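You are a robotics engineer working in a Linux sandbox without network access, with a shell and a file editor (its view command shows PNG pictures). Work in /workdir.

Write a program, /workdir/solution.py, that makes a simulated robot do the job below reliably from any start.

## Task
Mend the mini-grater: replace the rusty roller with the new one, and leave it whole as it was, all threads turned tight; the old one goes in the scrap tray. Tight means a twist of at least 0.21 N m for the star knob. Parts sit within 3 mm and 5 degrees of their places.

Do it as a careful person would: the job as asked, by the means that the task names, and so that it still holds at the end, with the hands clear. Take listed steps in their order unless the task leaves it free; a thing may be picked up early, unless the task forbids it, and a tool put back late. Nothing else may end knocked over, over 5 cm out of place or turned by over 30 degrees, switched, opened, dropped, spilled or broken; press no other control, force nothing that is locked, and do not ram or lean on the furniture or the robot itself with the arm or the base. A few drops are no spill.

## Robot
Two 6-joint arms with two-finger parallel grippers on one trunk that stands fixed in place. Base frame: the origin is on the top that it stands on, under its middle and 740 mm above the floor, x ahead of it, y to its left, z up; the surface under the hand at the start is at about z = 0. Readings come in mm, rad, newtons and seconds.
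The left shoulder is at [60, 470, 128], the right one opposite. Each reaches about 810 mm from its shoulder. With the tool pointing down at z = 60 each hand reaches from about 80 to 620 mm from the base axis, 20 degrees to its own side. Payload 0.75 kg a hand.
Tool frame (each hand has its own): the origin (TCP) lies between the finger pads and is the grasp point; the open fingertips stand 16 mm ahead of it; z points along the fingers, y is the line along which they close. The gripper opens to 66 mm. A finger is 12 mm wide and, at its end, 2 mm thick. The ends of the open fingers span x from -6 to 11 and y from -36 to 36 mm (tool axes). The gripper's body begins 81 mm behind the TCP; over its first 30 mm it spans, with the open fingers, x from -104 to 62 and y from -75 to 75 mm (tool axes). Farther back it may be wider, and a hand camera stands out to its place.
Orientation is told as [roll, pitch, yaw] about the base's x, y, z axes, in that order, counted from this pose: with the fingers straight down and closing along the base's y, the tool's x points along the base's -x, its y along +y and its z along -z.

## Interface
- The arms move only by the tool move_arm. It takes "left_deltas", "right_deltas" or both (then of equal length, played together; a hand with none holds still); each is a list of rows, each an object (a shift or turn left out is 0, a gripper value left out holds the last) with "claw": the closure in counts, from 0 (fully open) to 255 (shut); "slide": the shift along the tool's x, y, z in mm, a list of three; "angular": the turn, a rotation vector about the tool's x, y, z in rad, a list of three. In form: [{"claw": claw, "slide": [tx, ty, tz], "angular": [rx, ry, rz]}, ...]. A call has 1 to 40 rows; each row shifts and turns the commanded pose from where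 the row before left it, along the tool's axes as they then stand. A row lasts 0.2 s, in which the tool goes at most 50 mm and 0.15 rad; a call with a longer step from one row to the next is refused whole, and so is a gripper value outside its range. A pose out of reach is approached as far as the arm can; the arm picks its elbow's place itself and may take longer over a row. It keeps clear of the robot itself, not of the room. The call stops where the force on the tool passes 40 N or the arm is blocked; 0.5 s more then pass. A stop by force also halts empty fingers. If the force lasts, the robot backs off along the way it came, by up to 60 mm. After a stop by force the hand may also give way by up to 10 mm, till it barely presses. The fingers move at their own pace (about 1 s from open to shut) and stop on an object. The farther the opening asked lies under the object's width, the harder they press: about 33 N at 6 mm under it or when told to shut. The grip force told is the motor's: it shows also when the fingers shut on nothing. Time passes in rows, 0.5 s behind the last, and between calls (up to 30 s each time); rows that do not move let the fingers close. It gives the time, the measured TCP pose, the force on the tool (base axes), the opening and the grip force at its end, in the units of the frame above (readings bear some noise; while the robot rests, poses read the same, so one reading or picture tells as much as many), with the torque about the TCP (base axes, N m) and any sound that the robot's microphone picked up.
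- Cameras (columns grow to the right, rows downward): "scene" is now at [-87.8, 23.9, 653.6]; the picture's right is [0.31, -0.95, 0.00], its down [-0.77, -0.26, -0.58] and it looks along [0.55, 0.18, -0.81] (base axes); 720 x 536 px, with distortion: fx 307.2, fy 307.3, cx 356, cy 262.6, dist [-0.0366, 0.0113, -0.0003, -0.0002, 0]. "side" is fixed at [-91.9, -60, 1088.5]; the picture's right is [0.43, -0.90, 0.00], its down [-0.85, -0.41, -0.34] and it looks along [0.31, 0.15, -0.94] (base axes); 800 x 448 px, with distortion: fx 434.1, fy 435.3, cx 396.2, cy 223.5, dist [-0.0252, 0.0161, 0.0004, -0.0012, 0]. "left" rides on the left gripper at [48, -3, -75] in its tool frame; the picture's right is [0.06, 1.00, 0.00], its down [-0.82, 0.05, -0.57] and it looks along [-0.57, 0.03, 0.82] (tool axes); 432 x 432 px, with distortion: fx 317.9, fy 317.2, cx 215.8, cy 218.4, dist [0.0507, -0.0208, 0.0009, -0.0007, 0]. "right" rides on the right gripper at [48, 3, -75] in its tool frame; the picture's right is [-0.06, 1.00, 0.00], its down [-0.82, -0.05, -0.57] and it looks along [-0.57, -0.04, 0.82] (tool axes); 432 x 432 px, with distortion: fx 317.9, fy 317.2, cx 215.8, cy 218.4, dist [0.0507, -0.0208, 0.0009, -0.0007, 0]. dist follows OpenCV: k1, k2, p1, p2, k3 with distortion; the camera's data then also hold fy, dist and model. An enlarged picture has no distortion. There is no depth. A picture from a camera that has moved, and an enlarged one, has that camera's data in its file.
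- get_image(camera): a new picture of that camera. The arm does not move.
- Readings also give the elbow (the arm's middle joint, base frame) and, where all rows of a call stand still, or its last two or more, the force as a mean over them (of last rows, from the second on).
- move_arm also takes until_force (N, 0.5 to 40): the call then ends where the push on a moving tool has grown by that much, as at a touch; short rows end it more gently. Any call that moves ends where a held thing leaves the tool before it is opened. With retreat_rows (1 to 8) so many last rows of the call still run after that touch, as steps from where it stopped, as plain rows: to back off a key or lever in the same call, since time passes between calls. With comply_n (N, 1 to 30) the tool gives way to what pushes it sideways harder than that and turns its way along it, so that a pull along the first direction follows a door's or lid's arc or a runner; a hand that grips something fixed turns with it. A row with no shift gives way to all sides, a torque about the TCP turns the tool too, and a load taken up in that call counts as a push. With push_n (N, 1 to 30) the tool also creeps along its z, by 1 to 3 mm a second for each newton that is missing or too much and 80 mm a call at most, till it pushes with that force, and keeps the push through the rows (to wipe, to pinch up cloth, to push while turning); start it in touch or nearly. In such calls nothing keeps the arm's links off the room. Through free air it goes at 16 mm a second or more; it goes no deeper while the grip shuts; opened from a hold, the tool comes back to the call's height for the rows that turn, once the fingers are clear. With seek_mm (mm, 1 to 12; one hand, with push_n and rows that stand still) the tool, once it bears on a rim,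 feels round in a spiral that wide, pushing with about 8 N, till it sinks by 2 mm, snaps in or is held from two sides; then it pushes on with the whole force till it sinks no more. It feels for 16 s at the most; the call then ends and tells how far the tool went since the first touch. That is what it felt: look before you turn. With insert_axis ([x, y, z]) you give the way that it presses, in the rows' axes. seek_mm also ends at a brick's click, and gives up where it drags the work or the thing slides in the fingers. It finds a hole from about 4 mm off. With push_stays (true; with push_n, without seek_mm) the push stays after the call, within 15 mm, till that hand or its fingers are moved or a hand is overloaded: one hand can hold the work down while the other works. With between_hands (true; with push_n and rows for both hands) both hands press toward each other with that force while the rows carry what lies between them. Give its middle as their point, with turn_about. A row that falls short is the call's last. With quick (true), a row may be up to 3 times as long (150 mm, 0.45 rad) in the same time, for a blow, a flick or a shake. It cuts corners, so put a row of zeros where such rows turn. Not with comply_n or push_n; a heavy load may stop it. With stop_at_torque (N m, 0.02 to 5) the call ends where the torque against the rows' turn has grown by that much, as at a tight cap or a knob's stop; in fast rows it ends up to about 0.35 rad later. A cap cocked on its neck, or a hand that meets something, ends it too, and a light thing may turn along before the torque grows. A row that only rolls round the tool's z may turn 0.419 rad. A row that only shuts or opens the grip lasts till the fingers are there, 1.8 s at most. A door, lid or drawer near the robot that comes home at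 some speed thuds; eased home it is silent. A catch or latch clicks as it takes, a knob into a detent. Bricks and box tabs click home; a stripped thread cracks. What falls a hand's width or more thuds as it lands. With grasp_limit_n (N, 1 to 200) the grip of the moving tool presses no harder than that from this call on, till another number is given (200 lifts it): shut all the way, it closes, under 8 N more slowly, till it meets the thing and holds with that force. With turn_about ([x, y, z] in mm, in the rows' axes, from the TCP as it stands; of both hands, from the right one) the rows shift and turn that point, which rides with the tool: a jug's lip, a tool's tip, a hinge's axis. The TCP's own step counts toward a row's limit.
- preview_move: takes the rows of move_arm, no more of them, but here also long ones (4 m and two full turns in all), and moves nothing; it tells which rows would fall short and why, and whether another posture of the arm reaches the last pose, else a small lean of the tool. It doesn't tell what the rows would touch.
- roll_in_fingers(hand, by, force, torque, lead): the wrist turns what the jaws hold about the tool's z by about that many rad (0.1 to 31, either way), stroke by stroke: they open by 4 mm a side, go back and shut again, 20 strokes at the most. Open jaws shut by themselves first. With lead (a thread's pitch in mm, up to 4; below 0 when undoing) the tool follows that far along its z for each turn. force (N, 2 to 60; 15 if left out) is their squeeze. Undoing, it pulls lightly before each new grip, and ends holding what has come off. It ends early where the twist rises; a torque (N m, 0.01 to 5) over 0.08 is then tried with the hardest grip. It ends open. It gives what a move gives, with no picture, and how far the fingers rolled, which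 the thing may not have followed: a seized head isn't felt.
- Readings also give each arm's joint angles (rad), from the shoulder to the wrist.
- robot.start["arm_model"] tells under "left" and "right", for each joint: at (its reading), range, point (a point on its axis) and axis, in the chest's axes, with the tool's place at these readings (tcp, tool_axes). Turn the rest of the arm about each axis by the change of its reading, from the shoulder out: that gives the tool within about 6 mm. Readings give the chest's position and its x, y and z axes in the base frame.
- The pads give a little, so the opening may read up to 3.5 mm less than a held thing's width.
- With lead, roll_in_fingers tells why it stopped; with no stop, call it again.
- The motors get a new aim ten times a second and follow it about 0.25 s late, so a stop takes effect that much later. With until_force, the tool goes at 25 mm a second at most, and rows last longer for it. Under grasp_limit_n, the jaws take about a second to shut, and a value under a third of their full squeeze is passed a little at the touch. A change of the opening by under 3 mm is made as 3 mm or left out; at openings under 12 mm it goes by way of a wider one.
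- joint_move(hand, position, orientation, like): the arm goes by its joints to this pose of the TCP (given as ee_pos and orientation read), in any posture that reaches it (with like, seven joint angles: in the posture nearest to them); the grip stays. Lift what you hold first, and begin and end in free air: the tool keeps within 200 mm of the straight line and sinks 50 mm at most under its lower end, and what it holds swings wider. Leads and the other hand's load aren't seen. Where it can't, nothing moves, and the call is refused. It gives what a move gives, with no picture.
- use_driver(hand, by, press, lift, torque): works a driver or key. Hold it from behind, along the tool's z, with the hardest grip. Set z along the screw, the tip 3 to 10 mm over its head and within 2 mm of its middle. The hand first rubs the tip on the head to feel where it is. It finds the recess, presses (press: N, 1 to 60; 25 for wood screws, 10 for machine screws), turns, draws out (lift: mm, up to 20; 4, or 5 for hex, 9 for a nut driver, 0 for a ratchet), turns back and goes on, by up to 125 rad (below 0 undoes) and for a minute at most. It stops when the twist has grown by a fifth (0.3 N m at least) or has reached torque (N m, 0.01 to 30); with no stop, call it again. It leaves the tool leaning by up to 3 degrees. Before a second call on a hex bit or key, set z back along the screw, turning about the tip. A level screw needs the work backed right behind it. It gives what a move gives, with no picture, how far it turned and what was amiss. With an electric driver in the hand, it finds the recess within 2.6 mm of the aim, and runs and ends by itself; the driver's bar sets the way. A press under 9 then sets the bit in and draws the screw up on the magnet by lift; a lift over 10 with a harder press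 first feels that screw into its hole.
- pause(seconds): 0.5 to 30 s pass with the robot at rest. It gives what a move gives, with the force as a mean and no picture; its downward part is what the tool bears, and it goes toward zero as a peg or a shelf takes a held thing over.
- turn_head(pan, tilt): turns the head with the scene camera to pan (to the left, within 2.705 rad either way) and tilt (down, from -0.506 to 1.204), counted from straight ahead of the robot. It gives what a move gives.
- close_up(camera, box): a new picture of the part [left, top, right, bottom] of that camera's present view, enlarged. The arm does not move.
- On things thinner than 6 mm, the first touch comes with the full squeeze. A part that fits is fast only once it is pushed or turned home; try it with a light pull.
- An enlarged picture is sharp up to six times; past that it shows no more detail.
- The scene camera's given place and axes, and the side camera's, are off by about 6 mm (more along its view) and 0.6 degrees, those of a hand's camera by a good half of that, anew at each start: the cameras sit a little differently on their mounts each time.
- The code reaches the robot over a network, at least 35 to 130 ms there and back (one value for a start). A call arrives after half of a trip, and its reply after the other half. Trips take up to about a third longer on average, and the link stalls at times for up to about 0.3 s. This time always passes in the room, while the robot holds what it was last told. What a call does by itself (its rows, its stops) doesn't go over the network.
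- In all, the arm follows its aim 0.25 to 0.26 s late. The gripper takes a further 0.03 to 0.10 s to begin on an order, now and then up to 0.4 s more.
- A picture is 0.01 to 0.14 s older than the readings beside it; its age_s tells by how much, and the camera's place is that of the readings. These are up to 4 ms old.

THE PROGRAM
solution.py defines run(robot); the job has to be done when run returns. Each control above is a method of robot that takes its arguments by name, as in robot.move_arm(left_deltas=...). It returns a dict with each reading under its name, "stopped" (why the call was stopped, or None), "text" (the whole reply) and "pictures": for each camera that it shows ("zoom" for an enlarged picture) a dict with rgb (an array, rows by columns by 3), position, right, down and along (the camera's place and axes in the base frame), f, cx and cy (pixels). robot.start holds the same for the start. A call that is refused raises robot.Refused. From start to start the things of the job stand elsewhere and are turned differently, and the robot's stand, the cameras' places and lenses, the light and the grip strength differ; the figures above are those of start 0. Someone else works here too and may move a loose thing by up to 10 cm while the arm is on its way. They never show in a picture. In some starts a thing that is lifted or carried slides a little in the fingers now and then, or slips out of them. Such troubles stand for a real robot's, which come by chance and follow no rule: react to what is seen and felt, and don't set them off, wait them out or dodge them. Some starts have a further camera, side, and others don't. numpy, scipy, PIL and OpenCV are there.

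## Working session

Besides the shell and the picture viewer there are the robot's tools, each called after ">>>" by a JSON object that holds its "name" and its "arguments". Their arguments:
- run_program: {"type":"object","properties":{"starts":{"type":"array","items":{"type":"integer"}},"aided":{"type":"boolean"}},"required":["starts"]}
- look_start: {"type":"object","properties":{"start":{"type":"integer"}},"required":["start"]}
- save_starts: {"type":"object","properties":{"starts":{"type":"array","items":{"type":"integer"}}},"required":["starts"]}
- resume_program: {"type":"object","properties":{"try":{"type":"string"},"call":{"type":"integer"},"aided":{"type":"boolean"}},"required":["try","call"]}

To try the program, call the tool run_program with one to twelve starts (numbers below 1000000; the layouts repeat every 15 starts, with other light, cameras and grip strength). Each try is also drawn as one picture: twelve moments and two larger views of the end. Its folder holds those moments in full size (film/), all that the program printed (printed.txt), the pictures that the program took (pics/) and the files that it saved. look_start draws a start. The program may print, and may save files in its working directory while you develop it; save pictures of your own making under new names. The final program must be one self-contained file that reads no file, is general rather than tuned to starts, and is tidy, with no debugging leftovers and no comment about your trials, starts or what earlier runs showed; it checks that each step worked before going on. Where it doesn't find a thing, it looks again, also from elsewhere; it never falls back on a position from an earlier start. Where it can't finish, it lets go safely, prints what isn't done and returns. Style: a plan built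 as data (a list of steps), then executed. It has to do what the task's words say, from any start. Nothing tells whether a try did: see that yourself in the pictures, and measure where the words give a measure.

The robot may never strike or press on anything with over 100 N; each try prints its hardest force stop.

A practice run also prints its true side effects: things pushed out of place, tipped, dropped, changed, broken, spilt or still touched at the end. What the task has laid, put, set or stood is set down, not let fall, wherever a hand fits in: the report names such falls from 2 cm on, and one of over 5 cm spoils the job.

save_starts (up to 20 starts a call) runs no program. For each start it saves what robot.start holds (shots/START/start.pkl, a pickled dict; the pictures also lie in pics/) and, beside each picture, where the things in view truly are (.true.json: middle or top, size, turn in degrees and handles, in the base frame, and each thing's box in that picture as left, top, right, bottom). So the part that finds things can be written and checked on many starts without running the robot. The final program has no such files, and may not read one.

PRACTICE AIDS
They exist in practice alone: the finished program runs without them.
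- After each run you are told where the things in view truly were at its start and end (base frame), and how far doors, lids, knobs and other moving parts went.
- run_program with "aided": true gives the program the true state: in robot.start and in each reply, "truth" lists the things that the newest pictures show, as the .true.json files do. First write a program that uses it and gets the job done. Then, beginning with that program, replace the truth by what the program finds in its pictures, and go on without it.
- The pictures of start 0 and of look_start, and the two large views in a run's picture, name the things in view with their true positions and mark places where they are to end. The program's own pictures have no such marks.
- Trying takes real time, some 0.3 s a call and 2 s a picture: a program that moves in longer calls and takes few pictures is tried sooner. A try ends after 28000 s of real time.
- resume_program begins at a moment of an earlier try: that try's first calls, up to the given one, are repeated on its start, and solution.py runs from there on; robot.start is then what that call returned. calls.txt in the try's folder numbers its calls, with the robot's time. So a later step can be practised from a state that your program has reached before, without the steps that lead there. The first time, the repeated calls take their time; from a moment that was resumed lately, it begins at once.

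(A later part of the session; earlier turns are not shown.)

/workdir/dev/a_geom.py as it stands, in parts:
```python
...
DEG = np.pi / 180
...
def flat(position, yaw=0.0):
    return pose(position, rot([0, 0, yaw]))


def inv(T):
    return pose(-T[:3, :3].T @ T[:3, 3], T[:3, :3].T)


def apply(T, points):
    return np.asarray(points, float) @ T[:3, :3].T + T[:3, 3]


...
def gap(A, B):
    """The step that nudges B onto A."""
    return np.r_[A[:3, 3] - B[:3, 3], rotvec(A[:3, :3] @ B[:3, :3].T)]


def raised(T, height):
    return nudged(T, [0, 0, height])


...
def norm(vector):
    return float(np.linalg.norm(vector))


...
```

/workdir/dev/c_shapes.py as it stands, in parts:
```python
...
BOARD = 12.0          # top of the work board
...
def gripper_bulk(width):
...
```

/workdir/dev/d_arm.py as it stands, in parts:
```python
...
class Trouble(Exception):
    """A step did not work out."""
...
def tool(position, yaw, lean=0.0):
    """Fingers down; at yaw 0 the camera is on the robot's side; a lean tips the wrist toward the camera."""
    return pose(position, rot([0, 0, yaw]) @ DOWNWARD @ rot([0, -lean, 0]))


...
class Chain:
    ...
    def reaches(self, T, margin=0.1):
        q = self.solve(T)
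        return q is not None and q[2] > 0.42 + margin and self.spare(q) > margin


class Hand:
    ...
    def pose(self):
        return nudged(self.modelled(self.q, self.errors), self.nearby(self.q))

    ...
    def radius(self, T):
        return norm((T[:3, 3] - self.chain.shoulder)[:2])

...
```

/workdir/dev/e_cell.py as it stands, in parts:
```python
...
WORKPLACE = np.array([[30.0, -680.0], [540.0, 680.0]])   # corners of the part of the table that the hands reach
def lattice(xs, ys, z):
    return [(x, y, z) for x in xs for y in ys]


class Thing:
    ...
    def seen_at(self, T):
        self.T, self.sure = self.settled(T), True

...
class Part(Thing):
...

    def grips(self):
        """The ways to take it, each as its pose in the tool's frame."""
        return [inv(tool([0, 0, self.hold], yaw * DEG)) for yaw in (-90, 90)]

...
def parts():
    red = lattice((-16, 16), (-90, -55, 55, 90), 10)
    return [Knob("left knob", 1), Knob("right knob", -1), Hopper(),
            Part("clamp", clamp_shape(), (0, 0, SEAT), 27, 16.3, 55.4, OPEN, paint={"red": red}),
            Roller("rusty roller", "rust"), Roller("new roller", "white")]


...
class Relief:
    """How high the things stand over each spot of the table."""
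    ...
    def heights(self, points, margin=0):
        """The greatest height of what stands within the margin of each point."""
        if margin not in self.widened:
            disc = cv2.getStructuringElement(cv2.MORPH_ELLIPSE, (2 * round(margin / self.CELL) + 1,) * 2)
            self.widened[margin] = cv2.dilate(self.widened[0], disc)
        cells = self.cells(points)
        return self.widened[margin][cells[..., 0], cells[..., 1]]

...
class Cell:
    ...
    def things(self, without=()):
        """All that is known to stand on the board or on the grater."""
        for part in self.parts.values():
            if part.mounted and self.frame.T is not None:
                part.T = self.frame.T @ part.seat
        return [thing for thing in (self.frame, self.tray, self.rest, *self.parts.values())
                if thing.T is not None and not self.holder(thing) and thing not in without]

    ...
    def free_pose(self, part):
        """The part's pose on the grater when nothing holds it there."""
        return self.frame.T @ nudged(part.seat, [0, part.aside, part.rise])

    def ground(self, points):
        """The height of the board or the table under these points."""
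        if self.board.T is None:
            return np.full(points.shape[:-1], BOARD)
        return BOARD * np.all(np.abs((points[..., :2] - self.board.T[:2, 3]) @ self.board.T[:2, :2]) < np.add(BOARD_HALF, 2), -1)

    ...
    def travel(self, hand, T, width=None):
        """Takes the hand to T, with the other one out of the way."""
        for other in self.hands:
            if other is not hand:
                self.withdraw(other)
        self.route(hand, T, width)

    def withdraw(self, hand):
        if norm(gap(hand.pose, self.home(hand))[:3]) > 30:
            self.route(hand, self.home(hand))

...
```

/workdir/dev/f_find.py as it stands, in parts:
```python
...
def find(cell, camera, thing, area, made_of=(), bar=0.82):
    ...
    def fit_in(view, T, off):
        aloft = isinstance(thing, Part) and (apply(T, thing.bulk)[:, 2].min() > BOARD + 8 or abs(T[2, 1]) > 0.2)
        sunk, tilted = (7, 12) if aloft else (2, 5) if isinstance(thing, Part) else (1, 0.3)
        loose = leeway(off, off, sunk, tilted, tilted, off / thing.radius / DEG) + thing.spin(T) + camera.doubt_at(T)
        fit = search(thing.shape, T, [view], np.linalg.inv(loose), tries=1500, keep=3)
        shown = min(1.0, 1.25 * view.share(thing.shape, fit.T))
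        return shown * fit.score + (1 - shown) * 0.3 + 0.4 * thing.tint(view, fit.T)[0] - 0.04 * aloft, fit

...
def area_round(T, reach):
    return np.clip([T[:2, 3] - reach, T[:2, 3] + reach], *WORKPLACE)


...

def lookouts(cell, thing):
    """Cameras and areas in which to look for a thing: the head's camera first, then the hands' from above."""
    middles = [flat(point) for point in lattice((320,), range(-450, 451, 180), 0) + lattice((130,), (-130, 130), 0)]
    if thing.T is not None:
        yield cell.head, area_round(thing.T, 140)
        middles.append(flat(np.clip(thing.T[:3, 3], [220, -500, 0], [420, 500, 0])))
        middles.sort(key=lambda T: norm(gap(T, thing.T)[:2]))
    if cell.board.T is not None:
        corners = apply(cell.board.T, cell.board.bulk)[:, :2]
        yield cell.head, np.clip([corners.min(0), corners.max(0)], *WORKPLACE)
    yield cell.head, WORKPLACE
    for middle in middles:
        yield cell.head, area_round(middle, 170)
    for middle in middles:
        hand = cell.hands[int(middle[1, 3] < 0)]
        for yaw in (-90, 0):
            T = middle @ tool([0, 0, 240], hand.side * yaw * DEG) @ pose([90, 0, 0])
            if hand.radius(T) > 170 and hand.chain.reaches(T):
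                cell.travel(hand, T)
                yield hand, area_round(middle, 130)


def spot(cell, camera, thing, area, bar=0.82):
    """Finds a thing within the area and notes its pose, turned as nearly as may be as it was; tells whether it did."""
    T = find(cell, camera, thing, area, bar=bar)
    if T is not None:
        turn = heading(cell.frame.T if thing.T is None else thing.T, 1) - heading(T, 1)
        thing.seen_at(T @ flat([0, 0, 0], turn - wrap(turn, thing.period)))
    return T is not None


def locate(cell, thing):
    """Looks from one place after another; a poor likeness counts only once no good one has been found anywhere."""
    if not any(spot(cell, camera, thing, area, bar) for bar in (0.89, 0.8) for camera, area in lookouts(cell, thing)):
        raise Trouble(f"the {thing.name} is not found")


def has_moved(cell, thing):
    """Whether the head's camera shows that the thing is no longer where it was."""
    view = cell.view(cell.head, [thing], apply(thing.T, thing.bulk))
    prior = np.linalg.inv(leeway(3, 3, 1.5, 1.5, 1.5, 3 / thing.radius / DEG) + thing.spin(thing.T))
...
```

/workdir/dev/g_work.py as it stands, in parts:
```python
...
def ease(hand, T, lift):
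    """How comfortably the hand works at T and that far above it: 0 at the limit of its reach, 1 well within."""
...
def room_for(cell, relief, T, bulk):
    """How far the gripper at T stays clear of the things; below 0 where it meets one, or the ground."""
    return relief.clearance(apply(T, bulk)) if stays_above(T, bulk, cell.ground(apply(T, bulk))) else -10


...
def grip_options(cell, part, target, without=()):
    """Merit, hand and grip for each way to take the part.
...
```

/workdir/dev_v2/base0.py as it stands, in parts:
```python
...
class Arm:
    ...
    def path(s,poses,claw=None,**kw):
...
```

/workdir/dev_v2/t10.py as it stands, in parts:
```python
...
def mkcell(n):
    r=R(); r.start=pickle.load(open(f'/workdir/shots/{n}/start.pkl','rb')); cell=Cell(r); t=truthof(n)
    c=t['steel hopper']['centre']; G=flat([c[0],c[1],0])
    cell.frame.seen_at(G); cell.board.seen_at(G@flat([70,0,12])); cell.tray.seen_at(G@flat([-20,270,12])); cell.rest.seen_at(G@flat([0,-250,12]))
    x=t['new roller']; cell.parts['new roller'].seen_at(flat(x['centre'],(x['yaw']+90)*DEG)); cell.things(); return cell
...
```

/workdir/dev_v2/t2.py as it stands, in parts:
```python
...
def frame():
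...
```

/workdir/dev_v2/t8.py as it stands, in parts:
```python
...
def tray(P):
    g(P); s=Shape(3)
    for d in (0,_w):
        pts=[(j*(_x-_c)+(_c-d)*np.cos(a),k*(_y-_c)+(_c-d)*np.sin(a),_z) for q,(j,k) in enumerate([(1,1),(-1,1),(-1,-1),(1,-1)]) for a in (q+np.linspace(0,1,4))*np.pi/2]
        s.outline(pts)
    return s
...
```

```bash
cd /workdir; python3 - <<'E'
def sub(fn,a,b,n=1):
    fn='dev/'+fn; s=open(fn).read(); assert s.count(a)==n,(fn,a,s.count(a)); open(fn,'w').write(s.replace(a,b))
sub('f_find.py','''        aloft = isinstance(thing, Part) and (apply(T, thing.bulk)[:, 2].min() > BOARD + 8 or abs(T[2, 1]) > 0.2)
''','''        aloft = isinstance(thing, Part) and thing.aloft(T)
''')
sub('e_cell.py','''    def grips(self):
        """The ways to take it, each as its pose in the tool's frame."""
''','''    def aloft(self, T):
        """Whether at T it would lie or lean on something other than the ground."""
        return apply(T, self.bulk)[:, 2].min() > BOARD + 8 or abs(T[2, 1]) > 0.2

    def grips(self):
        """The ways to take it, each as its pose in the tool's frame."""
''')
s=open('dev/f_find.py').read(); a=s.index('def lookouts'); b=s.index('def spot')
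s=s[:a]+'''def overhead(cell, place):
    """Takes a hand's camera to where it looks down on that place, from one side and then from another."""
    middle = flat(np.clip(place[:3, 3], [130, -500, 0], [420, 500, 0]))
    hand = cell.hands[int(middle[1, 3] < 0)]
    for yaw in (-90, 0):
        T = middle @ tool([0, 0, 240], hand.side * yaw * DEG) @ pose([90, 0, 0])
        if hand.radius(T) > 170 and hand.chain.reaches(T):
            cell.travel(hand, T)
            yield hand, area_round(middle, 130)


def lookouts(cell, thing):
    """Cameras and areas in which to look for a thing: the head's camera first, then the hands' from above."""
    places = [flat(point) for point in lattice((320,), range(-450, 451, 180), 0) + lattice((130,), (-130, 130), 0)]
    for hand in cell.hands:
        cell.withdraw(hand)
    if thing.T is not None:
        yield cell.head, area_round(thing.T, 140)
        places = sorted(places + [thing.T], key=lambda T: norm(gap(T, thing.T)[:2]))
    if cell.board.T is not None:
        corners = apply(cell.board.T, cell.board.bulk)[:, :2]
        yield cell.head, np.clip([corners.min(0), corners.max(0)], *WORKPLACE)
    yield cell.head, WORKPLACE
    for place in places:
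        yield cell.head, area_round(place, 170)
    for place in places:
        yield from overhead(cell, place)


'''+s[b:]
open('dev/f_find.py','w').write(s)
sub('f_find.py','''    """Looks from one place after another; a poor likeness counts only once no good one has been found anywhere."""
''','''    """Looks from one place after another; a poor likeness counts only once no good one has been found anywhere.

    How a part lies that is off the ground is hard to tell from afar, so such a one gets a look from above."""
''')
sub('f_find.py','''        raise Trouble(f"the {thing.name} is not found")
''','''        raise Trouble(f"the {thing.name} is not found")
    if isinstance(thing, Part) and thing.aloft(thing.T):
        for hand, _ in overhead(cell, thing.T):
            if spot(cell, hand, thing, area_round(thing.T, 50), 0.89):
                break
''')
E
python3 dev/final.py;  OMP_NUM_THREADS=1 timeout 560 python3 dev/mock.py c a | grep -v -E "^Done|grip choice" | cut -c1-330
```

```text
undefined set()
unused defs set()
unused attrs set()
unused in back_off {'cell'}
unused in put_down_here {'cell'}
unused in twins {'T'}
unused in spin {'T'}
long []
2007 lines
===== c
*** slip hopper
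Trouble: the hopper slipped out of the fingers.
559 {'left knob': [0.0, 0.0, -0.06, -0.0, -0.0], 'right knob': [0.0, 0.0, -0.06, -0.0, -0.0], 'hopper': [-0.0, 0.0, 0.0, 0.0, -0.0], 'clamp': [-0.0, 0.0, 0.0, 0.0, -0.0], 'rusty roller': [-20.0, 270.0, -36.75, 0.0, -0.0], 'new roller': [0.0, -0.7, 0.0, -0.0, -0.0]} {'left knob': np.float64(-17.49931866938979), 'right knob': np.f
===== a
*** slip new roller
Trouble: the new roller slipped out of the fingers.
*** moved right knob
*** slip left knob
Trouble: the left knob slipped out of the fingers.
624 {'left knob': [0.0, 0.0, -0.06, 0.0, 0.0], 'right knob': [0.0, 0.0, -0.06, 0.0, 0.0], 'hopper': [-0.0, 0.0, 0.0, -0.0, 0.0], 'clamp': [0.0, 0.0, 0.0, -0.0, -0.0], 'rusty roller': [-20.0, 270.0, -36.75, -0.0, 0.0], 'new roller': [0.0, -0.7, 0.0, 0.0, -0.0]} {'left knob': np.float64(-17.499320630465807), 'right knob': np.float
```

```bash
cd /workdir; cp solution.py dev/final_v2.py.txt
```

```text
(no output)
```

>>> {"name": "run_program", "arguments": {"starts": [212,213,214,215,216,217,218,219,220,221,222,223]}}

```text
start 212: the program ran to its end; ended at 1441 s after 719 calls; force stops 0; side effects: none; picture: runs/042_start212/film.png
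truly, at the start (base frame, mm): new roller middle [205.0, -70.0, 33.0], turned 126.0 degrees; red bearing clamp middle [265.0, 120.0, 86.0], turned -90.0 degrees; steel hopper middle [265.0, 120.0, 128.0], turned -90.0 degrees; star knob middle [265.0, 208.0, 104.0], turned -90.0 degrees; star knob middle [265.0, 32.0, 104.0], turned -90.0 degrees; rusty roller middle [266.0, 120.0, 74.0], turned -90.0 degrees; scrap tray top [245.0, 390.0, 16.0], turned -90.0 degrees; scrap tray middle [245.0, 390.0, 25.0], turned -90.0 degrees; green grater frame middle [307.0, 120.0, 60.0], turned -90.0 degrees; beige work board middle [335.0, 120.0, 6.0], turned -90.0 degrees; grater leaflet middle [621.0, 351.0, 133.0], turned -90.0 degrees
truly, at the end (base frame, mm): new roller middle [264.0, 120.0, 74.0], turned -90.0 degrees; red bearing clamp middle [264.0, 119.0, 85.0], turned -90.0 degrees; steel hopper middle [264.0, 120.0, 128.0], turned -90.0 degrees; star knob middle [264.0, 208.0, 104.0], turned 33.0 degrees; star knob middle [264.0, 32.0, 104.0], turned -42.0 degrees; rusty roller middle [249.0, 387.0, 37.0], turned -90.0 degrees; scrap tray top [245.0, 390.0, 16.0], turned -90.0 degrees; scrap tray middle [245.0, 390.0, 25.0], turned -90.0 degrees; green grater frame middle [307.0, 120.0, 60.0], turned -90.0 degrees; roller rest middle [264.0, -130.0, 29.0], turned -90.0 degrees; beige work board middle [335.0, 120.0, 6.0], turned -90.0 degrees; grater leaflet middle [621.0, 351.0, 133.0], turned -90.0 degrees
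Done: find the grater.
Done: calibrate the arms on the grater.
Done: find the board, the tray and the new roller.
Done: take off the left knob.
Done: take off the right knob.
Done: take off the hopper.
Done: take off the clamp.
Done: lay the rusty roller in the scrap tray.
Done: put in the new roller.
Done: put on the clamp.
Done: put on the hopper.
Done: put on the left knob.
Done: turn the left knob tight.
Done: put on the right knob.
Done: turn the right knob tight.
Done: look the work over with the hands clear.

start 213: the program ran to its end; ended at 1418 s after 720 calls; force stops 0; side effects: none; picture: runs/042_start213/film.png
truly, at the start (base frame, mm): new roller middle [220.0, -265.0, 33.0], turned 86.0 degrees; red bearing clamp middle [265.0, -30.0, 86.0], turned -90.0 degrees; steel hopper middle [265.0, -30.0, 128.0], turned -90.0 degrees; star knob middle [265.0, 58.0, 104.0], turned -90.0 degrees; star knob middle [265.0, -118.0, 104.0], turned -90.0 degrees; rusty roller middle [266.0, -30.0, 74.0], turned -90.0 degrees; scrap tray top [245.0, 240.0, 16.0], turned -90.0 degrees; green grater frame middle [307.0, -30.0, 60.0], turned -90.0 degrees; roller rest middle [265.0, -280.0, 29.0], turned -90.0 degrees; scrap tray middle [245.0, 240.0, 25.0], turned -90.0 degrees; beige work board middle [335.0, -30.0, 6.0], turned -90.0 degrees; grater leaflet middle [635.0, 210.0, 133.0], turned -90.0 degrees
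truly, at the end (base frame, mm): new roller middle [265.0, -30.0, 74.0], turned -90.0 degrees; red bearing clamp middle [266.0, -30.0, 85.0], turned -90.0 degrees; steel hopper middle [266.0, -29.0, 128.0], turned -90.0 degrees; star knob middle [265.0, 58.0, 104.0], turned 37.0 degrees; star knob middle [265.0, -118.0, 104.0], turned 110.0 degrees; rusty roller middle [251.0, 238.0, 37.0], turned -90.0 degrees; scrap tray top [245.0, 240.0, 16.0], turned -90.0 degrees; roller rest middle [265.0, -280.0, 29.0], turned -90.0 degrees; scrap tray middle [245.0, 240.0, 25.0], turned -90.0 degrees; green grater frame middle [308.0, -30.0, 60.0], turned -90.0 degrees; grater leaflet middle [635.0, 210.0, 133.0], turned -90.0 degrees; beige work board middle [335.0, -30.0, 6.0], turned -90.0 degrees
Done: find the grater.
Done: calibrate the arms on the grater.
Done: find the board, the tray and the new roller.
Done: take off the left knob.
Done: take off the right knob.
Done: take off the hopper.
Done: take off the clamp.
Done: lay the rusty roller in the scrap tray.
Done: put in the new roller.
Done: put on the clamp.
Done: put on the hopper.
Done: put on the left knob.
Done: turn the left knob tight.
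Done: put on the right knob.
Done: turn the right knob tight.
Done: look the work over with the hands clear.

start 214: the program ran to its end; ended at 820 s after 435 calls; force stops 0; side effects: none; picture: runs/042_start214/film.png
truly, at the start (base frame, mm): new roller middle [222.0, -342.0, 36.0], turned 38.0 degrees; red bearing clamp middle [265.0, -80.0, 86.0], turned -90.0 degrees; steel hopper middle [265.0, -80.0, 128.0], turned -90.0 degrees; star knob middle [265.0, 8.0, 104.0], turned -90.0 degrees; star knob middle [265.0, -168.0, 104.0], turned -90.0 degrees; rusty roller middle [266.0, -80.0, 74.0], turned -90.0 degrees; scrap tray top [245.0, 190.0, 16.0], turned -90.0 degrees; roller rest middle [265.0, -330.0, 29.0], turned -90.0 degrees; green grater frame middle [307.0, -80.0, 60.0], turned -90.0 degrees; beige work board middle [335.0, -80.0, 6.0], turned -90.0 degrees; scrap tray middle [245.0, 190.0, 25.0], turned -90.0 degrees
truly, at the end (base frame, mm): new roller middle [265.0, -80.0, 74.0], turned -90.0 degrees; red bearing clamp middle [437.0, -158.0, 17.0], turned -90.0 degrees; steel hopper middle [350.0, -329.0, 50.0], turned -90.0 degrees; star knob middle [351.0, 80.0, 23.0], turned 165.0 degrees; star knob middle [186.0, -255.0, 23.0], turned 114.0 degrees; rusty roller middle [248.0, 189.0, 37.0], turned -90.0 degrees; scrap tray top [245.0, 190.0, 16.0], turned -90.0 degrees; roller rest middle [268.0, -328.0, 29.0], turned -91.0 degrees; scrap tray middle [245.0, 190.0, 25.0], turned -90.0 degrees; green grater frame middle [308.0, -80.0, 60.0], turned -90.0 degrees; beige work board middle [335.0, -80.0, 6.0], turned -90.0 degrees; grater leaflet middle [632.0, 172.0, 133.0], turned -90.0 degrees
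Done: find the grater.
Done: calibrate the arms on the grater.
Done: find the board, the tray and the new roller.
Done: take off the left knob.
Done: take off the right knob.
Done: take off the hopper.
Done: take off the clamp.
Done: lay the rusty roller in the scrap tray.
Done: put in the new roller.
Trouble: no hand gets at the clamp.
Trouble: no hand gets at the clamp.
Trouble: no hand gets at the clamp.
Trouble: no hand gets at the clamp.
Trouble: no hand gets at the clamp.
Trouble: no hand gets at the clamp.
Not done: put on the clamp; put on the hopper; put on the left knob; turn the left knob tight; put on the right knob; turn the right knob tight; look the work over with the hands clear.

start 215: the program ran to its end; ended at 866 s after 441 calls; force stops 0; side effects: none; picture: runs/042_start215/film.png
truly, at the start (base frame, mm): new roller middle [215.0, -326.0, 36.0], turned 31.0 degrees; red bearing clamp middle [265.0, -80.0, 86.0], turned -90.0 degrees; steel hopper middle [265.0, -80.0, 128.0], turned -90.0 degrees; star knob middle [265.0, 8.0, 104.0], turned -90.0 degrees; star knob middle [265.0, -168.0, 104.0], turned -90.0 degrees; rusty roller middle [266.0, -80.0, 74.0], turned -90.0 degrees; scrap tray top [245.0, 190.0, 16.0], turned -90.0 degrees; green grater frame middle [307.0, -80.0, 60.0], turned -90.0 degrees; roller rest middle [265.0, -330.0, 29.0], turned -90.0 degrees; beige work board middle [335.0, -80.0, 6.0], turned -90.0 degrees; scrap tray middle [245.0, 190.0, 25.0], turned -90.0 degrees
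truly, at the end (base frame, mm): new roller middle [265.0, -81.0, 74.0], turned -90.0 degrees; red bearing clamp middle [451.0, -139.0, 17.0], turned -90.0 degrees; steel hopper middle [351.0, -328.0, 50.0], turned -89.0 degrees; star knob middle [188.0, -257.0, 23.0], turned 147.0 degrees; star knob middle [460.0, -354.0, 23.0], turned 110.0 degrees; rusty roller middle [249.0, 191.0, 37.0], turned -90.0 degrees; scrap tray top [245.0, 190.0, 16.0], turned -90.0 degrees; roller rest middle [268.0, -329.0, 29.0], turned -91.0 degrees; scrap tray middle [245.0, 190.0, 25.0], turned -90.0 degrees; green grater frame middle [308.0, -80.0, 60.0], turned -90.0 degrees; beige work board middle [335.0, -80.0, 6.0], turned -90.0 degrees; grater leaflet middle [631.0, 115.0, 133.0], turned -89.0 degrees
Done: find the grater.
Done: calibrate the arms on the grater.
Done: find the board, the tray and the new roller.
Done: take off the left knob.
Done: take off the right knob.
Done: take off the hopper.
Done: take off the clamp.
Done: lay the rusty roller in the scrap tray.
Done: put in the new roller.
Trouble: no hand gets at the clamp.
Trouble: no hand gets at the clamp.
Trouble: no hand gets at the clamp.
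Trouble: no hand gets at the clamp.
Trouble: no hand gets at the clamp.
Trouble: no hand gets at the clamp.
Not done: put on the clamp; put on the hopper; put on the left knob; turn the left knob tight; put on the right knob; turn the right knob tight; look the work over with the hands clear.

start 216: the program ran to its end; ended at 1476 s after 733 calls; force stops 0; side effects: none; picture: runs/042_start216/film.png
truly, at the start (base frame, mm): new roller middle [172.0, -231.0, 33.0], turned 26.0 degrees; red bearing clamp middle [265.0, -30.0, 86.0], turned -90.0 degrees; steel hopper middle [265.0, -30.0, 128.0], turned -90.0 degrees; star knob middle [265.0, 58.0, 104.0], turned -90.0 degrees; star knob middle [265.0, -118.0, 104.0], turned -90.0 degrees; rusty roller middle [266.0, -30.0, 74.0], turned -90.0 degrees; scrap tray top [245.0, 240.0, 16.0], turned -90.0 degrees; green grater frame middle [307.0, -30.0, 60.0], turned -90.0 degrees; roller rest middle [265.0, -280.0, 29.0], turned -90.0 degrees; scrap tray middle [245.0, 240.0, 25.0], turned -90.0 degrees; beige work board middle [335.0, -30.0, 6.0], turned -90.0 degrees; grater leaflet middle [635.0, 210.0, 133.0], turned -90.0 degrees
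truly, at the end (base frame, mm): new roller middle [266.0, -28.0, 74.0], turned -90.0 degrees; red bearing clamp middle [265.0, -29.0, 85.0], turned -90.0 degrees; steel hopper middle [267.0, -31.0, 128.0], turned -90.0 degrees; star knob middle [266.0, 58.0, 104.0], turned 125.0 degrees; star knob middle [266.0, -118.0, 104.0], turned 124.0 degrees; rusty roller middle [250.0, 238.0, 37.0], turned -90.0 degrees; scrap tray top [246.0, 240.0, 16.0], turned -90.0 degrees; roller rest middle [266.0, -280.0, 29.0], turned -90.0 degrees; scrap tray middle [246.0, 240.0, 25.0], turned -90.0 degrees; green grater frame middle [309.0, -30.0, 60.0], turned -90.0 degrees; grater leaflet middle [635.0, 210.0, 133.0], turned -90.0 degrees; beige work board middle [336.0, -30.0, 6.0], turned -90.0 degrees
Done: find the grater.
Done: calibrate the arms on the grater.
Done: find the board, the tray and the new roller.
Done: take off the left knob.
Done: take off the right knob.
Done: take off the hopper.
Done: take off the clamp.
Done: lay the rusty roller in the scrap tray.
Done: put in the new roller.
Done: put on the clamp.
Done: put on the hopper.
Done: put on the left knob.
Done: turn the left knob tight.
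Done: put on the right knob.
Done: turn the right knob tight.
Done: look the work over with the hands clear.

start 217: the program ran to its end; ended at 1472 s after 810 calls; force stops 0; side effects: none; picture: runs/042_start217/film.png
truly, at the start (base frame, mm): new roller middle [168.0, -213.0, 33.0], turned -97.0 degrees; red bearing clamp middle [265.0, -30.0, 86.0], turned -90.0 degrees; steel hopper middle [265.0, -30.0, 128.0], turned -90.0 degrees; star knob middle [265.0, 58.0, 104.0], turned -90.0 degrees; star knob middle [265.0, -118.0, 104.0], turned -90.0 degrees; rusty roller middle [266.0, -30.0, 74.0], turned -90.0 degrees; scrap tray top [245.0, 240.0, 16.0], turned -90.0 degrees; green grater frame middle [307.0, -30.0, 60.0], turned -90.0 degrees; roller rest middle [265.0, -280.0, 29.0], turned -90.0 degrees; scrap tray middle [245.0, 240.0, 25.0], turned -90.0 degrees; beige work board middle [335.0, -30.0, 6.0], turned -90.0 degrees; grater leaflet middle [626.0, 186.0, 133.0], turned -91.0 degrees
truly, at the end (base frame, mm): new roller middle [264.0, -28.0, 74.0], turned -90.0 degrees; red bearing clamp middle [264.0, -29.0, 85.0], turned -90.0 degrees; steel hopper middle [265.0, -29.0, 128.0], turned -90.0 degrees; star knob middle [265.0, 59.0, 104.0], turned 125.0 degrees; star knob middle [265.0, -117.0, 104.0], turned 155.0 degrees; rusty roller middle [249.0, 237.0, 37.0], turned -90.0 degrees; scrap tray top [245.0, 241.0, 16.0], turned -90.0 degrees; roller rest middle [265.0, -279.0, 29.0], turned -90.0 degrees; scrap tray middle [245.0, 241.0, 25.0], turned -90.0 degrees; green grater frame middle [307.0, -29.0, 60.0], turned -90.0 degrees; beige work board middle [335.0, -29.0, 6.0], turned -90.0 degrees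; grater leaflet middle [626.0, 186.0, 133.0], turned -91.0 degrees
Done: find the grater.
Done: calibrate the arms on the grater.
Done: find the board, the tray and the new roller.
Done: take off the left knob.
Done: take off the right knob.
Done: take off the hopper.
Done: take off the clamp.
Done: lay the rusty roller in the scrap tray.
Done: put in the new roller.
Trouble: the clamp does not sit in its place.
Done: put on the clamp.
Done: put on the hopper.
Done: put on the left knob.
Done: turn the left knob tight.
Done: put on the right knob.
Done: turn the right knob tight.
Done: look the work over with the hands clear.

start 218: the program ran to its end; ended at 1458 s after 798 calls; force stops 0; side effects: none; picture: runs/042_start218/film.png
truly, at the start (base frame, mm): new roller middle [203.0, -105.0, 33.0], turned -133.0 degrees; red bearing clamp middle [265.0, 120.0, 86.0], turned -90.0 degrees; steel hopper middle [265.0, 120.0, 128.0], turned -90.0 degrees; star knob middle [265.0, 208.0, 104.0], turned -90.0 degrees; star knob middle [265.0, 32.0, 104.0], turned -90.0 degrees; rusty roller middle [266.0, 120.0, 74.0], turned -90.0 degrees; scrap tray top [245.0, 390.0, 16.0], turned -90.0 degrees; scrap tray middle [245.0, 390.0, 25.0], turned -90.0 degrees; green grater frame middle [307.0, 120.0, 60.0], turned -90.0 degrees; beige work board middle [335.0, 120.0, 6.0], turned -90.0 degrees; grater leaflet middle [623.0, 343.0, 133.0], turned -90.0 degrees
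truly, at the end (base frame, mm): new roller middle [264.0, 118.0, 74.0], turned -90.0 degrees; red bearing clamp middle [266.0, 120.0, 85.0], turned -90.0 degrees; steel hopper middle [266.0, 119.0, 128.0], turned -90.0 degrees; star knob middle [265.0, 208.0, 104.0], turned 97.0 degrees; star knob middle [265.0, 32.0, 104.0], turned 15.0 degrees; rusty roller middle [250.0, 388.0, 37.0], turned -90.0 degrees; scrap tray top [245.0, 390.0, 16.0], turned -90.0 degrees; scrap tray middle [245.0, 390.0, 25.0], turned -90.0 degrees; green grater frame middle [307.0, 120.0, 60.0], turned -90.0 degrees; roller rest middle [265.0, -130.0, 29.0], turned -90.0 degrees; beige work board middle [335.0, 120.0, 6.0], turned -90.0 degrees; grater leaflet middle [623.0, 343.0, 133.0], turned -90.0 degrees
Done: find the grater.
Done: calibrate the arms on the grater.
Done: find the board, the tray and the new roller.
Done: take off the left knob.
Done: take off the right knob.
Done: take off the hopper.
Done: take off the clamp.
Done: lay the rusty roller in the scrap tray.
Done: put in the new roller.
Done: put on the clamp.
Done: put on the hopper.
Done: put on the left knob.
Done: turn the left knob tight.
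Trouble: the right knob does not go on.
Done: put on the right knob.
Done: turn the right knob tight.
Done: look the work over with the hands clear.

start 219: the program ran to its end; ended at 1423 s after 720 calls; force stops 0; side effects: none; picture: runs/042_start219/film.png
truly, at the start (base frame, mm): new roller middle [189.0, -208.0, 33.0], turned -170.0 degrees; red bearing clamp middle [265.0, 20.0, 86.0], turned -90.0 degrees; steel hopper middle [265.0, 20.0, 128.0], turned -90.0 degrees; star knob middle [265.0, 108.0, 104.0], turned -90.0 degrees; star knob middle [265.0, -68.0, 104.0], turned -90.0 degrees; rusty roller middle [266.0, 20.0, 74.0], turned -90.0 degrees; scrap tray top [245.0, 290.0, 16.0], turned -90.0 degrees; green grater frame middle [307.0, 20.0, 60.0], turned -90.0 degrees; roller rest middle [265.0, -230.0, 29.0], turned -90.0 degrees; scrap tray middle [245.0, 290.0, 25.0], turned -90.0 degrees; beige work board middle [335.0, 20.0, 6.0], turned -90.0 degrees
truly, at the end (base frame, mm): new roller middle [264.0, 22.0, 74.0], turned -90.0 degrees; red bearing clamp middle [264.0, 21.0, 85.0], turned -90.0 degrees; steel hopper middle [265.0, 22.0, 128.0], turned -90.0 degrees; star knob middle [265.0, 109.0, 104.0], turned -175.0 degrees; star knob middle [264.0, -67.0, 104.0], turned 38.0 degrees; rusty roller middle [248.0, 286.0, 37.0], turned -90.0 degrees; scrap tray top [245.0, 290.0, 16.0], turned -90.0 degrees; scrap tray middle [245.0, 290.0, 25.0], turned -90.0 degrees; roller rest middle [265.0, -230.0, 29.0], turned -90.0 degrees; grater leaflet middle [635.0, 276.0, 133.0], turned -90.0 degrees; green grater frame middle [307.0, 21.0, 60.0], turned -90.0 degrees; beige work board middle [335.0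, 20.0, 6.0], turned -90.0 degrees
Done: find the grater.
Done: calibrate the arms on the grater.
Done: find the board, the tray and the new roller.
Done: take off the left knob.
Done: take off the right knob.
Done: take off the hopper.
Done: take off the clamp.
Done: lay the rusty roller in the scrap tray.
Done: put in the new roller.
Done: put on the clamp.
Done: put on the hopper.
Done: put on the left knob.
Done: turn the left knob tight.
Done: put on the right knob.
Done: turn the right knob tight.
Done: look the work over with the hands clear.

start 220: the program ran to its end; ended at 1480 s after 710 calls; force stops 0; side effects: none; picture: runs/042_start220/film.png
truly, at the start (base frame, mm): new roller middle [194.0, -127.0, 33.0], turned 12.0 degrees; red bearing clamp middle [265.0, 120.0, 86.0], turned -90.0 degrees; steel hopper middle [265.0, 120.0, 128.0], turned -90.0 degrees; star knob middle [265.0, 208.0, 104.0], turned -90.0 degrees; star knob middle [265.0, 32.0, 104.0], turned -90.0 degrees; rusty roller middle [266.0, 120.0, 74.0], turned -90.0 degrees; scrap tray top [245.0, 390.0, 16.0], turned -90.0 degrees; scrap tray middle [245.0, 390.0, 25.0], turned -90.0 degrees; green grater frame middle [307.0, 120.0, 60.0], turned -90.0 degrees; beige work board middle [335.0, 120.0, 6.0], turned -90.0 degrees; grater leaflet middle [631.0, 367.0, 133.0], turned -92.0 degrees
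truly, at the end (base frame, mm): new roller middle [263.0, 123.0, 74.0], turned -90.0 degrees; red bearing clamp middle [263.0, 122.0, 85.0], turned -90.0 degrees; steel hopper middle [263.0, 123.0, 128.0], turned -91.0 degrees; star knob middle [264.0, 210.0, 104.0], turned 82.0 degrees; star knob middle [263.0, 34.0, 104.0], turned -70.0 degrees; rusty roller middle [249.0, 390.0, 37.0], turned -90.0 degrees; scrap tray top [245.0, 391.0, 16.0], turned -90.0 degrees; scrap tray middle [245.0, 391.0, 25.0], turned -90.0 degrees; green grater frame middle [306.0, 122.0, 60.0], turned -90.0 degrees; roller rest middle [264.0, -129.0, 29.0], turned -90.0 degrees; beige work board middle [334.0, 121.0, 6.0], turned -90.0 degrees; grater leaflet middle [631.0, 367.0, 133.0], turned -92.0 degrees
Done: find the grater.
Done: calibrate the arms on the grater.
Done: find the board, the tray and the new roller.
Done: take off the left knob.
Done: take off the right knob.
Done: take off the hopper.
Done: take off the clamp.
Done: lay the rusty roller in the scrap tray.
Done: put in the new roller.
Done: put on the clamp.
Done: put on the hopper.
Done: put on the left knob.
Done: turn the left knob tight.
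Done: put on the right knob.
Done: turn the right knob tight.
Done: look the work over with the hands clear.

start 221: the program ran to its end; ended at 1442 s after 722 calls; force stops 0; side effects: none; picture: runs/042_start221/film.png
truly, at the start (base frame, mm): new roller middle [172.0, -247.0, 33.0], turned -98.0 degrees; red bearing clamp middle [265.0, -30.0, 86.0], turned -90.0 degrees; steel hopper middle [265.0, -30.0, 128.0], turned -90.0 degrees; star knob middle [265.0, 58.0, 104.0], turned -90.0 degrees; star knob middle [265.0, -118.0, 104.0], turned -90.0 degrees; rusty roller middle [266.0, -30.0, 74.0], turned -90.0 degrees; scrap tray top [245.0, 240.0, 16.0], turned -90.0 degrees; green grater frame middle [307.0, -30.0, 60.0], turned -90.0 degrees; beige work board middle [335.0, -30.0, 6.0], turned -90.0 degrees; roller rest middle [265.0, -280.0, 29.0], turned -90.0 degrees; scrap tray middle [245.0, 240.0, 25.0], turned -90.0 degrees; grater leaflet middle [627.0, 241.0, 133.0], turned -91.0 degrees
truly, at the end (base frame, mm): new roller middle [265.0, -30.0, 74.0], turned -90.0 degrees; red bearing clamp middle [266.0, -28.0, 85.0], turned -90.0 degrees; steel hopper middle [265.0, -28.0, 128.0], turned -90.0 degrees; star knob middle [265.0, 59.0, 104.0], turned 124.0 degrees; star knob middle [265.0, -117.0, 104.0], turned -160.0 degrees; rusty roller middle [250.0, 239.0, 37.0], turned -90.0 degrees; scrap tray top [245.0, 241.0, 16.0], turned -90.0 degrees; roller rest middle [265.0, -279.0, 29.0], turned -90.0 degrees; scrap tray middle [245.0, 241.0, 25.0], turned -90.0 degrees; green grater frame middle [308.0, -29.0, 60.0], turned -90.0 degrees; grater leaflet middle [627.0, 241.0, 133.0], turned -91.0 degrees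; beige work board middle [335.0, -29.0, 6.0], turned -90.0 degrees
Done: find the grater.
Done: calibrate the arms on the grater.
Done: find the board, the tray and the new roller.
Done: take off the left knob.
Done: take off the right knob.
Done: take off the hopper.
Done: take off the clamp.
Done: lay the rusty roller in the scrap tray.
Done: put in the new roller.
Done: put on the clamp.
Done: put on the hopper.
Done: put on the left knob.
Done: turn the left knob tight.
Done: put on the right knob.
Done: turn the right knob tight.
Done: look the work over with the hands clear.

start 222: the program ran to its end; ended at 1419 s after 707 calls; force stops 0; side effects: none; picture: runs/042_start222/film.png
truly, at the start (base frame, mm): new roller middle [203.0, -259.0, 33.0], turned 80.0 degrees; red bearing clamp middle [265.0, -30.0, 86.0], turned -90.0 degrees; steel hopper middle [265.0, -30.0, 128.0], turned -90.0 degrees; star knob middle [265.0, 58.0, 104.0], turned -90.0 degrees; star knob middle [265.0, -118.0, 104.0], turned -90.0 degrees; rusty roller middle [266.0, -30.0, 74.0], turned -90.0 degrees; scrap tray top [245.0, 240.0, 16.0], turned -90.0 degrees; green grater frame middle [307.0, -30.0, 60.0], turned -90.0 degrees; scrap tray middle [245.0, 240.0, 25.0], turned -90.0 degrees; beige work board middle [335.0, -30.0, 6.0], turned -90.0 degrees; roller rest middle [265.0, -280.0, 29.0], turned -90.0 degrees; grater leaflet middle [623.0, 207.0, 133.0], turned -88.0 degrees
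truly, at the end (base frame, mm): new roller middle [264.0, -29.0, 74.0], turned -90.0 degrees; red bearing clamp middle [265.0, -29.0, 85.0], turned -90.0 degrees; steel hopper middle [264.0, -29.0, 128.0], turned -90.0 degrees; star knob middle [264.0, 58.0, 104.0], turned 127.0 degrees; star knob middle [264.0, -118.0, 104.0], turned 150.0 degrees; rusty roller middle [248.0, 235.0, 37.0], turned -90.0 degrees; scrap tray top [245.0, 240.0, 16.0], turned -90.0 degrees; roller rest middle [265.0, -280.0, 29.0], turned -90.0 degrees; scrap tray middle [245.0, 240.0, 25.0], turned -90.0 degrees; green grater frame middle [307.0, -30.0, 60.0], turned -90.0 degrees; grater leaflet middle [623.0, 207.0, 133.0], turned -88.0 degrees; beige work board middle [335.0, -30.0, 6.0], turned -90.0 degrees
Done: find the grater.
Done: calibrate the arms on the grater.
Done: find the board, the tray and the new roller.
Done: take off the left knob.
Done: take off the right knob.
Done: take off the hopper.
Done: take off the clamp.
Done: lay the rusty roller in the scrap tray.
Done: put in the new roller.
Done: put on the clamp.
Done: put on the hopper.
Done: put on the left knob.
Done: turn the left knob tight.
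Done: put on the right knob.
Done: turn the right knob tight.
Done: look the work over with the hands clear.

start 223: the program ran to its end; ended at 1451 s after 748 calls; force stops 0; side effects: none; picture: runs/042_start223/film.png
truly, at the start (base frame, mm): new roller middle [269.0, -329.0, 33.0], turned 160.0 degrees; red bearing clamp middle [265.0, 20.0, 86.0], turned -90.0 degrees; steel hopper middle [265.0, 20.0, 128.0], turned -90.0 degrees; star knob middle [265.0, 108.0, 104.0], turned -90.0 degrees; star knob middle [265.0, -68.0, 104.0], turned -90.0 degrees; rusty roller middle [266.0, 20.0, 74.0], turned -90.0 degrees; scrap tray top [245.0, 290.0, 16.0], turned -90.0 degrees; green grater frame middle [307.0, 20.0, 60.0], turned -90.0 degrees; roller rest middle [265.0, -230.0, 29.0], turned -90.0 degrees; scrap tray middle [245.0, 290.0, 25.0], turned -90.0 degrees; beige work board middle [335.0, 20.0, 6.0], turned -90.0 degrees; grater leaflet middle [628.0, 244.0, 133.0], turned -88.0 degrees
truly, at the end (base frame, mm): new roller middle [265.0, 19.0, 74.0], turned -90.0 degrees; red bearing clamp middle [265.0, 19.0, 85.0], turned -90.0 degrees; steel hopper middle [266.0, 19.0, 128.0], turned -90.0 degrees; star knob middle [266.0, 108.0, 104.0], turned 27.0 degrees; star knob middle [266.0, -68.0, 104.0], turned 155.0 degrees; rusty roller middle [248.0, 287.0, 37.0], turned -90.0 degrees; scrap tray top [246.0, 290.0, 16.0], turned -90.0 degrees; scrap tray middle [246.0, 290.0, 25.0], turned -90.0 degrees; roller rest middle [265.0, -230.0, 29.0], turned -90.0 degrees; grater leaflet middle [628.0, 244.0, 133.0], turned -88.0 degrees; green grater frame middle [308.0, 20.0, 60.0], turned -90.0 degrees; beige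 work board middle [335.0, 20.0, 6.0], turned -90.0 degrees
Done: find the grater.
Done: calibrate the arms on the grater.
Done: find the board, the tray and the new roller.
Done: take off the left knob.
Done: take off the right knob.
Done: take off the hopper.
Done: take off the clamp.
Done: lay the rusty roller in the scrap tray.
Done: put in the new roller.
Done: put on the clamp.
Done: put on the hopper.
Done: put on the left knob.
Done: turn the left knob tight.
Done: put on the right knob.
Done: turn the right knob tight.
Done: look the work over with the hands clear.
```

```bash
cd /workdir; cat > dev/t18.py <<'E'
import sys; sys.path.insert(0,'/workdir/dev')
from t10 import *
for n,poses in ((4,{'clamp':(437,-158),'hopper':(350,-329),'left knob':(351,80),'right knob':(186,-255)}),(5,{'clamp':(451,-139),'hopper':(351,-328),'left knob':(188,-257),'right knob':(460,-354)})):
    cell=mkcell(n)
    for k,xy in poses.items(): p=cell.parts[k]; p.mounted=False; p.seen_at(flat([*xy,12]))
    cell.parts['rusty roller'].mounted=False; cell.parts['rusty roller'].seen_at(raised(cell.tray.T,25)); cell.parts['new roller'].mounted=True
    p=cell.parts['clamp']; print(n,[(m,h.name) for m,h,g in grip_options(cell,p,cell.free_pose(p))])
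    relief=Relief(cell.things([p]))
    for g in p.grips():
        T=p.T@inv(g); pts=apply(T,gripper_bulk(66)); hr=pts[:,2]-relief.heights(pts,0); k=hr.argmin()
        print('  room',room_for(cell,relief,T,gripper_bulk(66)),hr[k],pts[k],gripper_bulk(66)[k],[(round(h.radius(T)),ease(h,T,36)) for h in cell.hands])
E
OMP_NUM_THREADS=1 python3 dev/t18.py; OMP_NUM_THREADS=1 python3 dev/t10.py 4 5 3 0 1; grep -h -B3 "take off the clamp" runs/039_start12[45]/printed.txt runs/038_start109/printed.txt runs/038_start110/printed.txt 2>/dev/null| cut -c1-200
```

```text
4 []
  room -10 -37.683589172363284 [ 385.3  -143.49   46.69] [ 14.51 -51.7  -18.39] [(733, 0.0), (489, 1.0)]
  room -10 -41.84602013790246 [ 393.36 -150.     30.59] [-8.   43.64 -2.29] [(733, 0.0), (489, 1.0)]
5 []
  room -10 -8.511542164195674 [ 389.07 -160.39   67.16] [-21.39 -61.93 -38.86] [(724, 0.0), (512, 1.0)]
  room -10 -11.755337848085347 [ 391.22 -119.18   62.86] [-19.82  59.78 -34.56] [(724, 0.0), (512, 1.0)]
4 -80.0 l 100,168,0 r24/18 | r -69,-177,0 r24/18 | r 86,-248,0 r24/24 | r 200,-128,0 r24/18 | l m2.5 l-18 r18 | r m2.9 l0 r6 | r m3.1 l0 r18 | r m3.4 l0 r24 | l m3.4 l0 r24 | r m3.5 l0 r18 9s
5 -80.0 l 100,168,0 r24/18 | r -69,-177,0 r24/18 | r 86,-248,0 r24/24 | r 200,-128,0 r24/18 | l m2.5 l-18 r18 | r m3.0 l0 r12 | r m3.1 l0 r18 | r m3.4 l0 r24 | l m3.4 l0 r24 | r m3.5 l0 r18 9s
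3 -30.0 l 100,168,0 r24/18 | r -75,-155,0 r18/12 | r 86,-248,0 r24/24 | r 192,-140,0 r24/18 | l m2.8 l0 r9 | r m2.7 l0 r3 | r m3.1 l0 r18 | r m3.4 l0 r24 | l m3.4 l0 r24 | r m3.3 l0 r12 9s
0 20.0 l -77,158,0 r24/12 | r 100,-167,0 r24/18 | l 102,244,0 r24/24 | l 200,124,0 r24/18 | l m2.9 l0 r18 | r m3.3 l0 r24 | l m3.1 l0 r18 | l m3.4 l0 r24 | l m3.3 l0 r18 | r m3.4 l0 r18 9s
1 120.0 l -77,158,0 r24/12 | l -77,-153,0 r24/9 | l 102,244,0 r24/24 | l 200,100,0 r24/18 | l m2.9 l0 r18 | r m2.5 l29 r24 | l m3.1 l0 r18 | l m3.4 l0 r24 | l m3.5 l0 r18 | l m3.2 l0 r12 10s
   grip clamp 55.4 [0.97, 0.97] 330 [ 0.32 -0.4   0.26  0.11 -0.04 -0.04]
   lower -0.4,0.2,2.9|8 -0.3,0.2,2.6|16
   sight clamp 0.98 341 0.8 0.42 [-0.13  0.68 -0.55  0.29  0.36  0.12]
== call 324 t 651.9 v 39 take off the clamp
--
   grip clamp 55.4 [0.98, 0.98] 338 [-0.37 -0.36  0.31  0.09  0.24  0.01]
   lower 0.3,0.2,5.0|6 0.3,0.3,1.9|8 0.4,0.3,1.6|14 0.4,0.3,1.6|20
   sight clamp 0.91 342 0.8 0.4 [-0.8   0.17 -0.14  0.19  0.48 -0.08]
== call 327 t 686.1 v 39 take off the clamp
```

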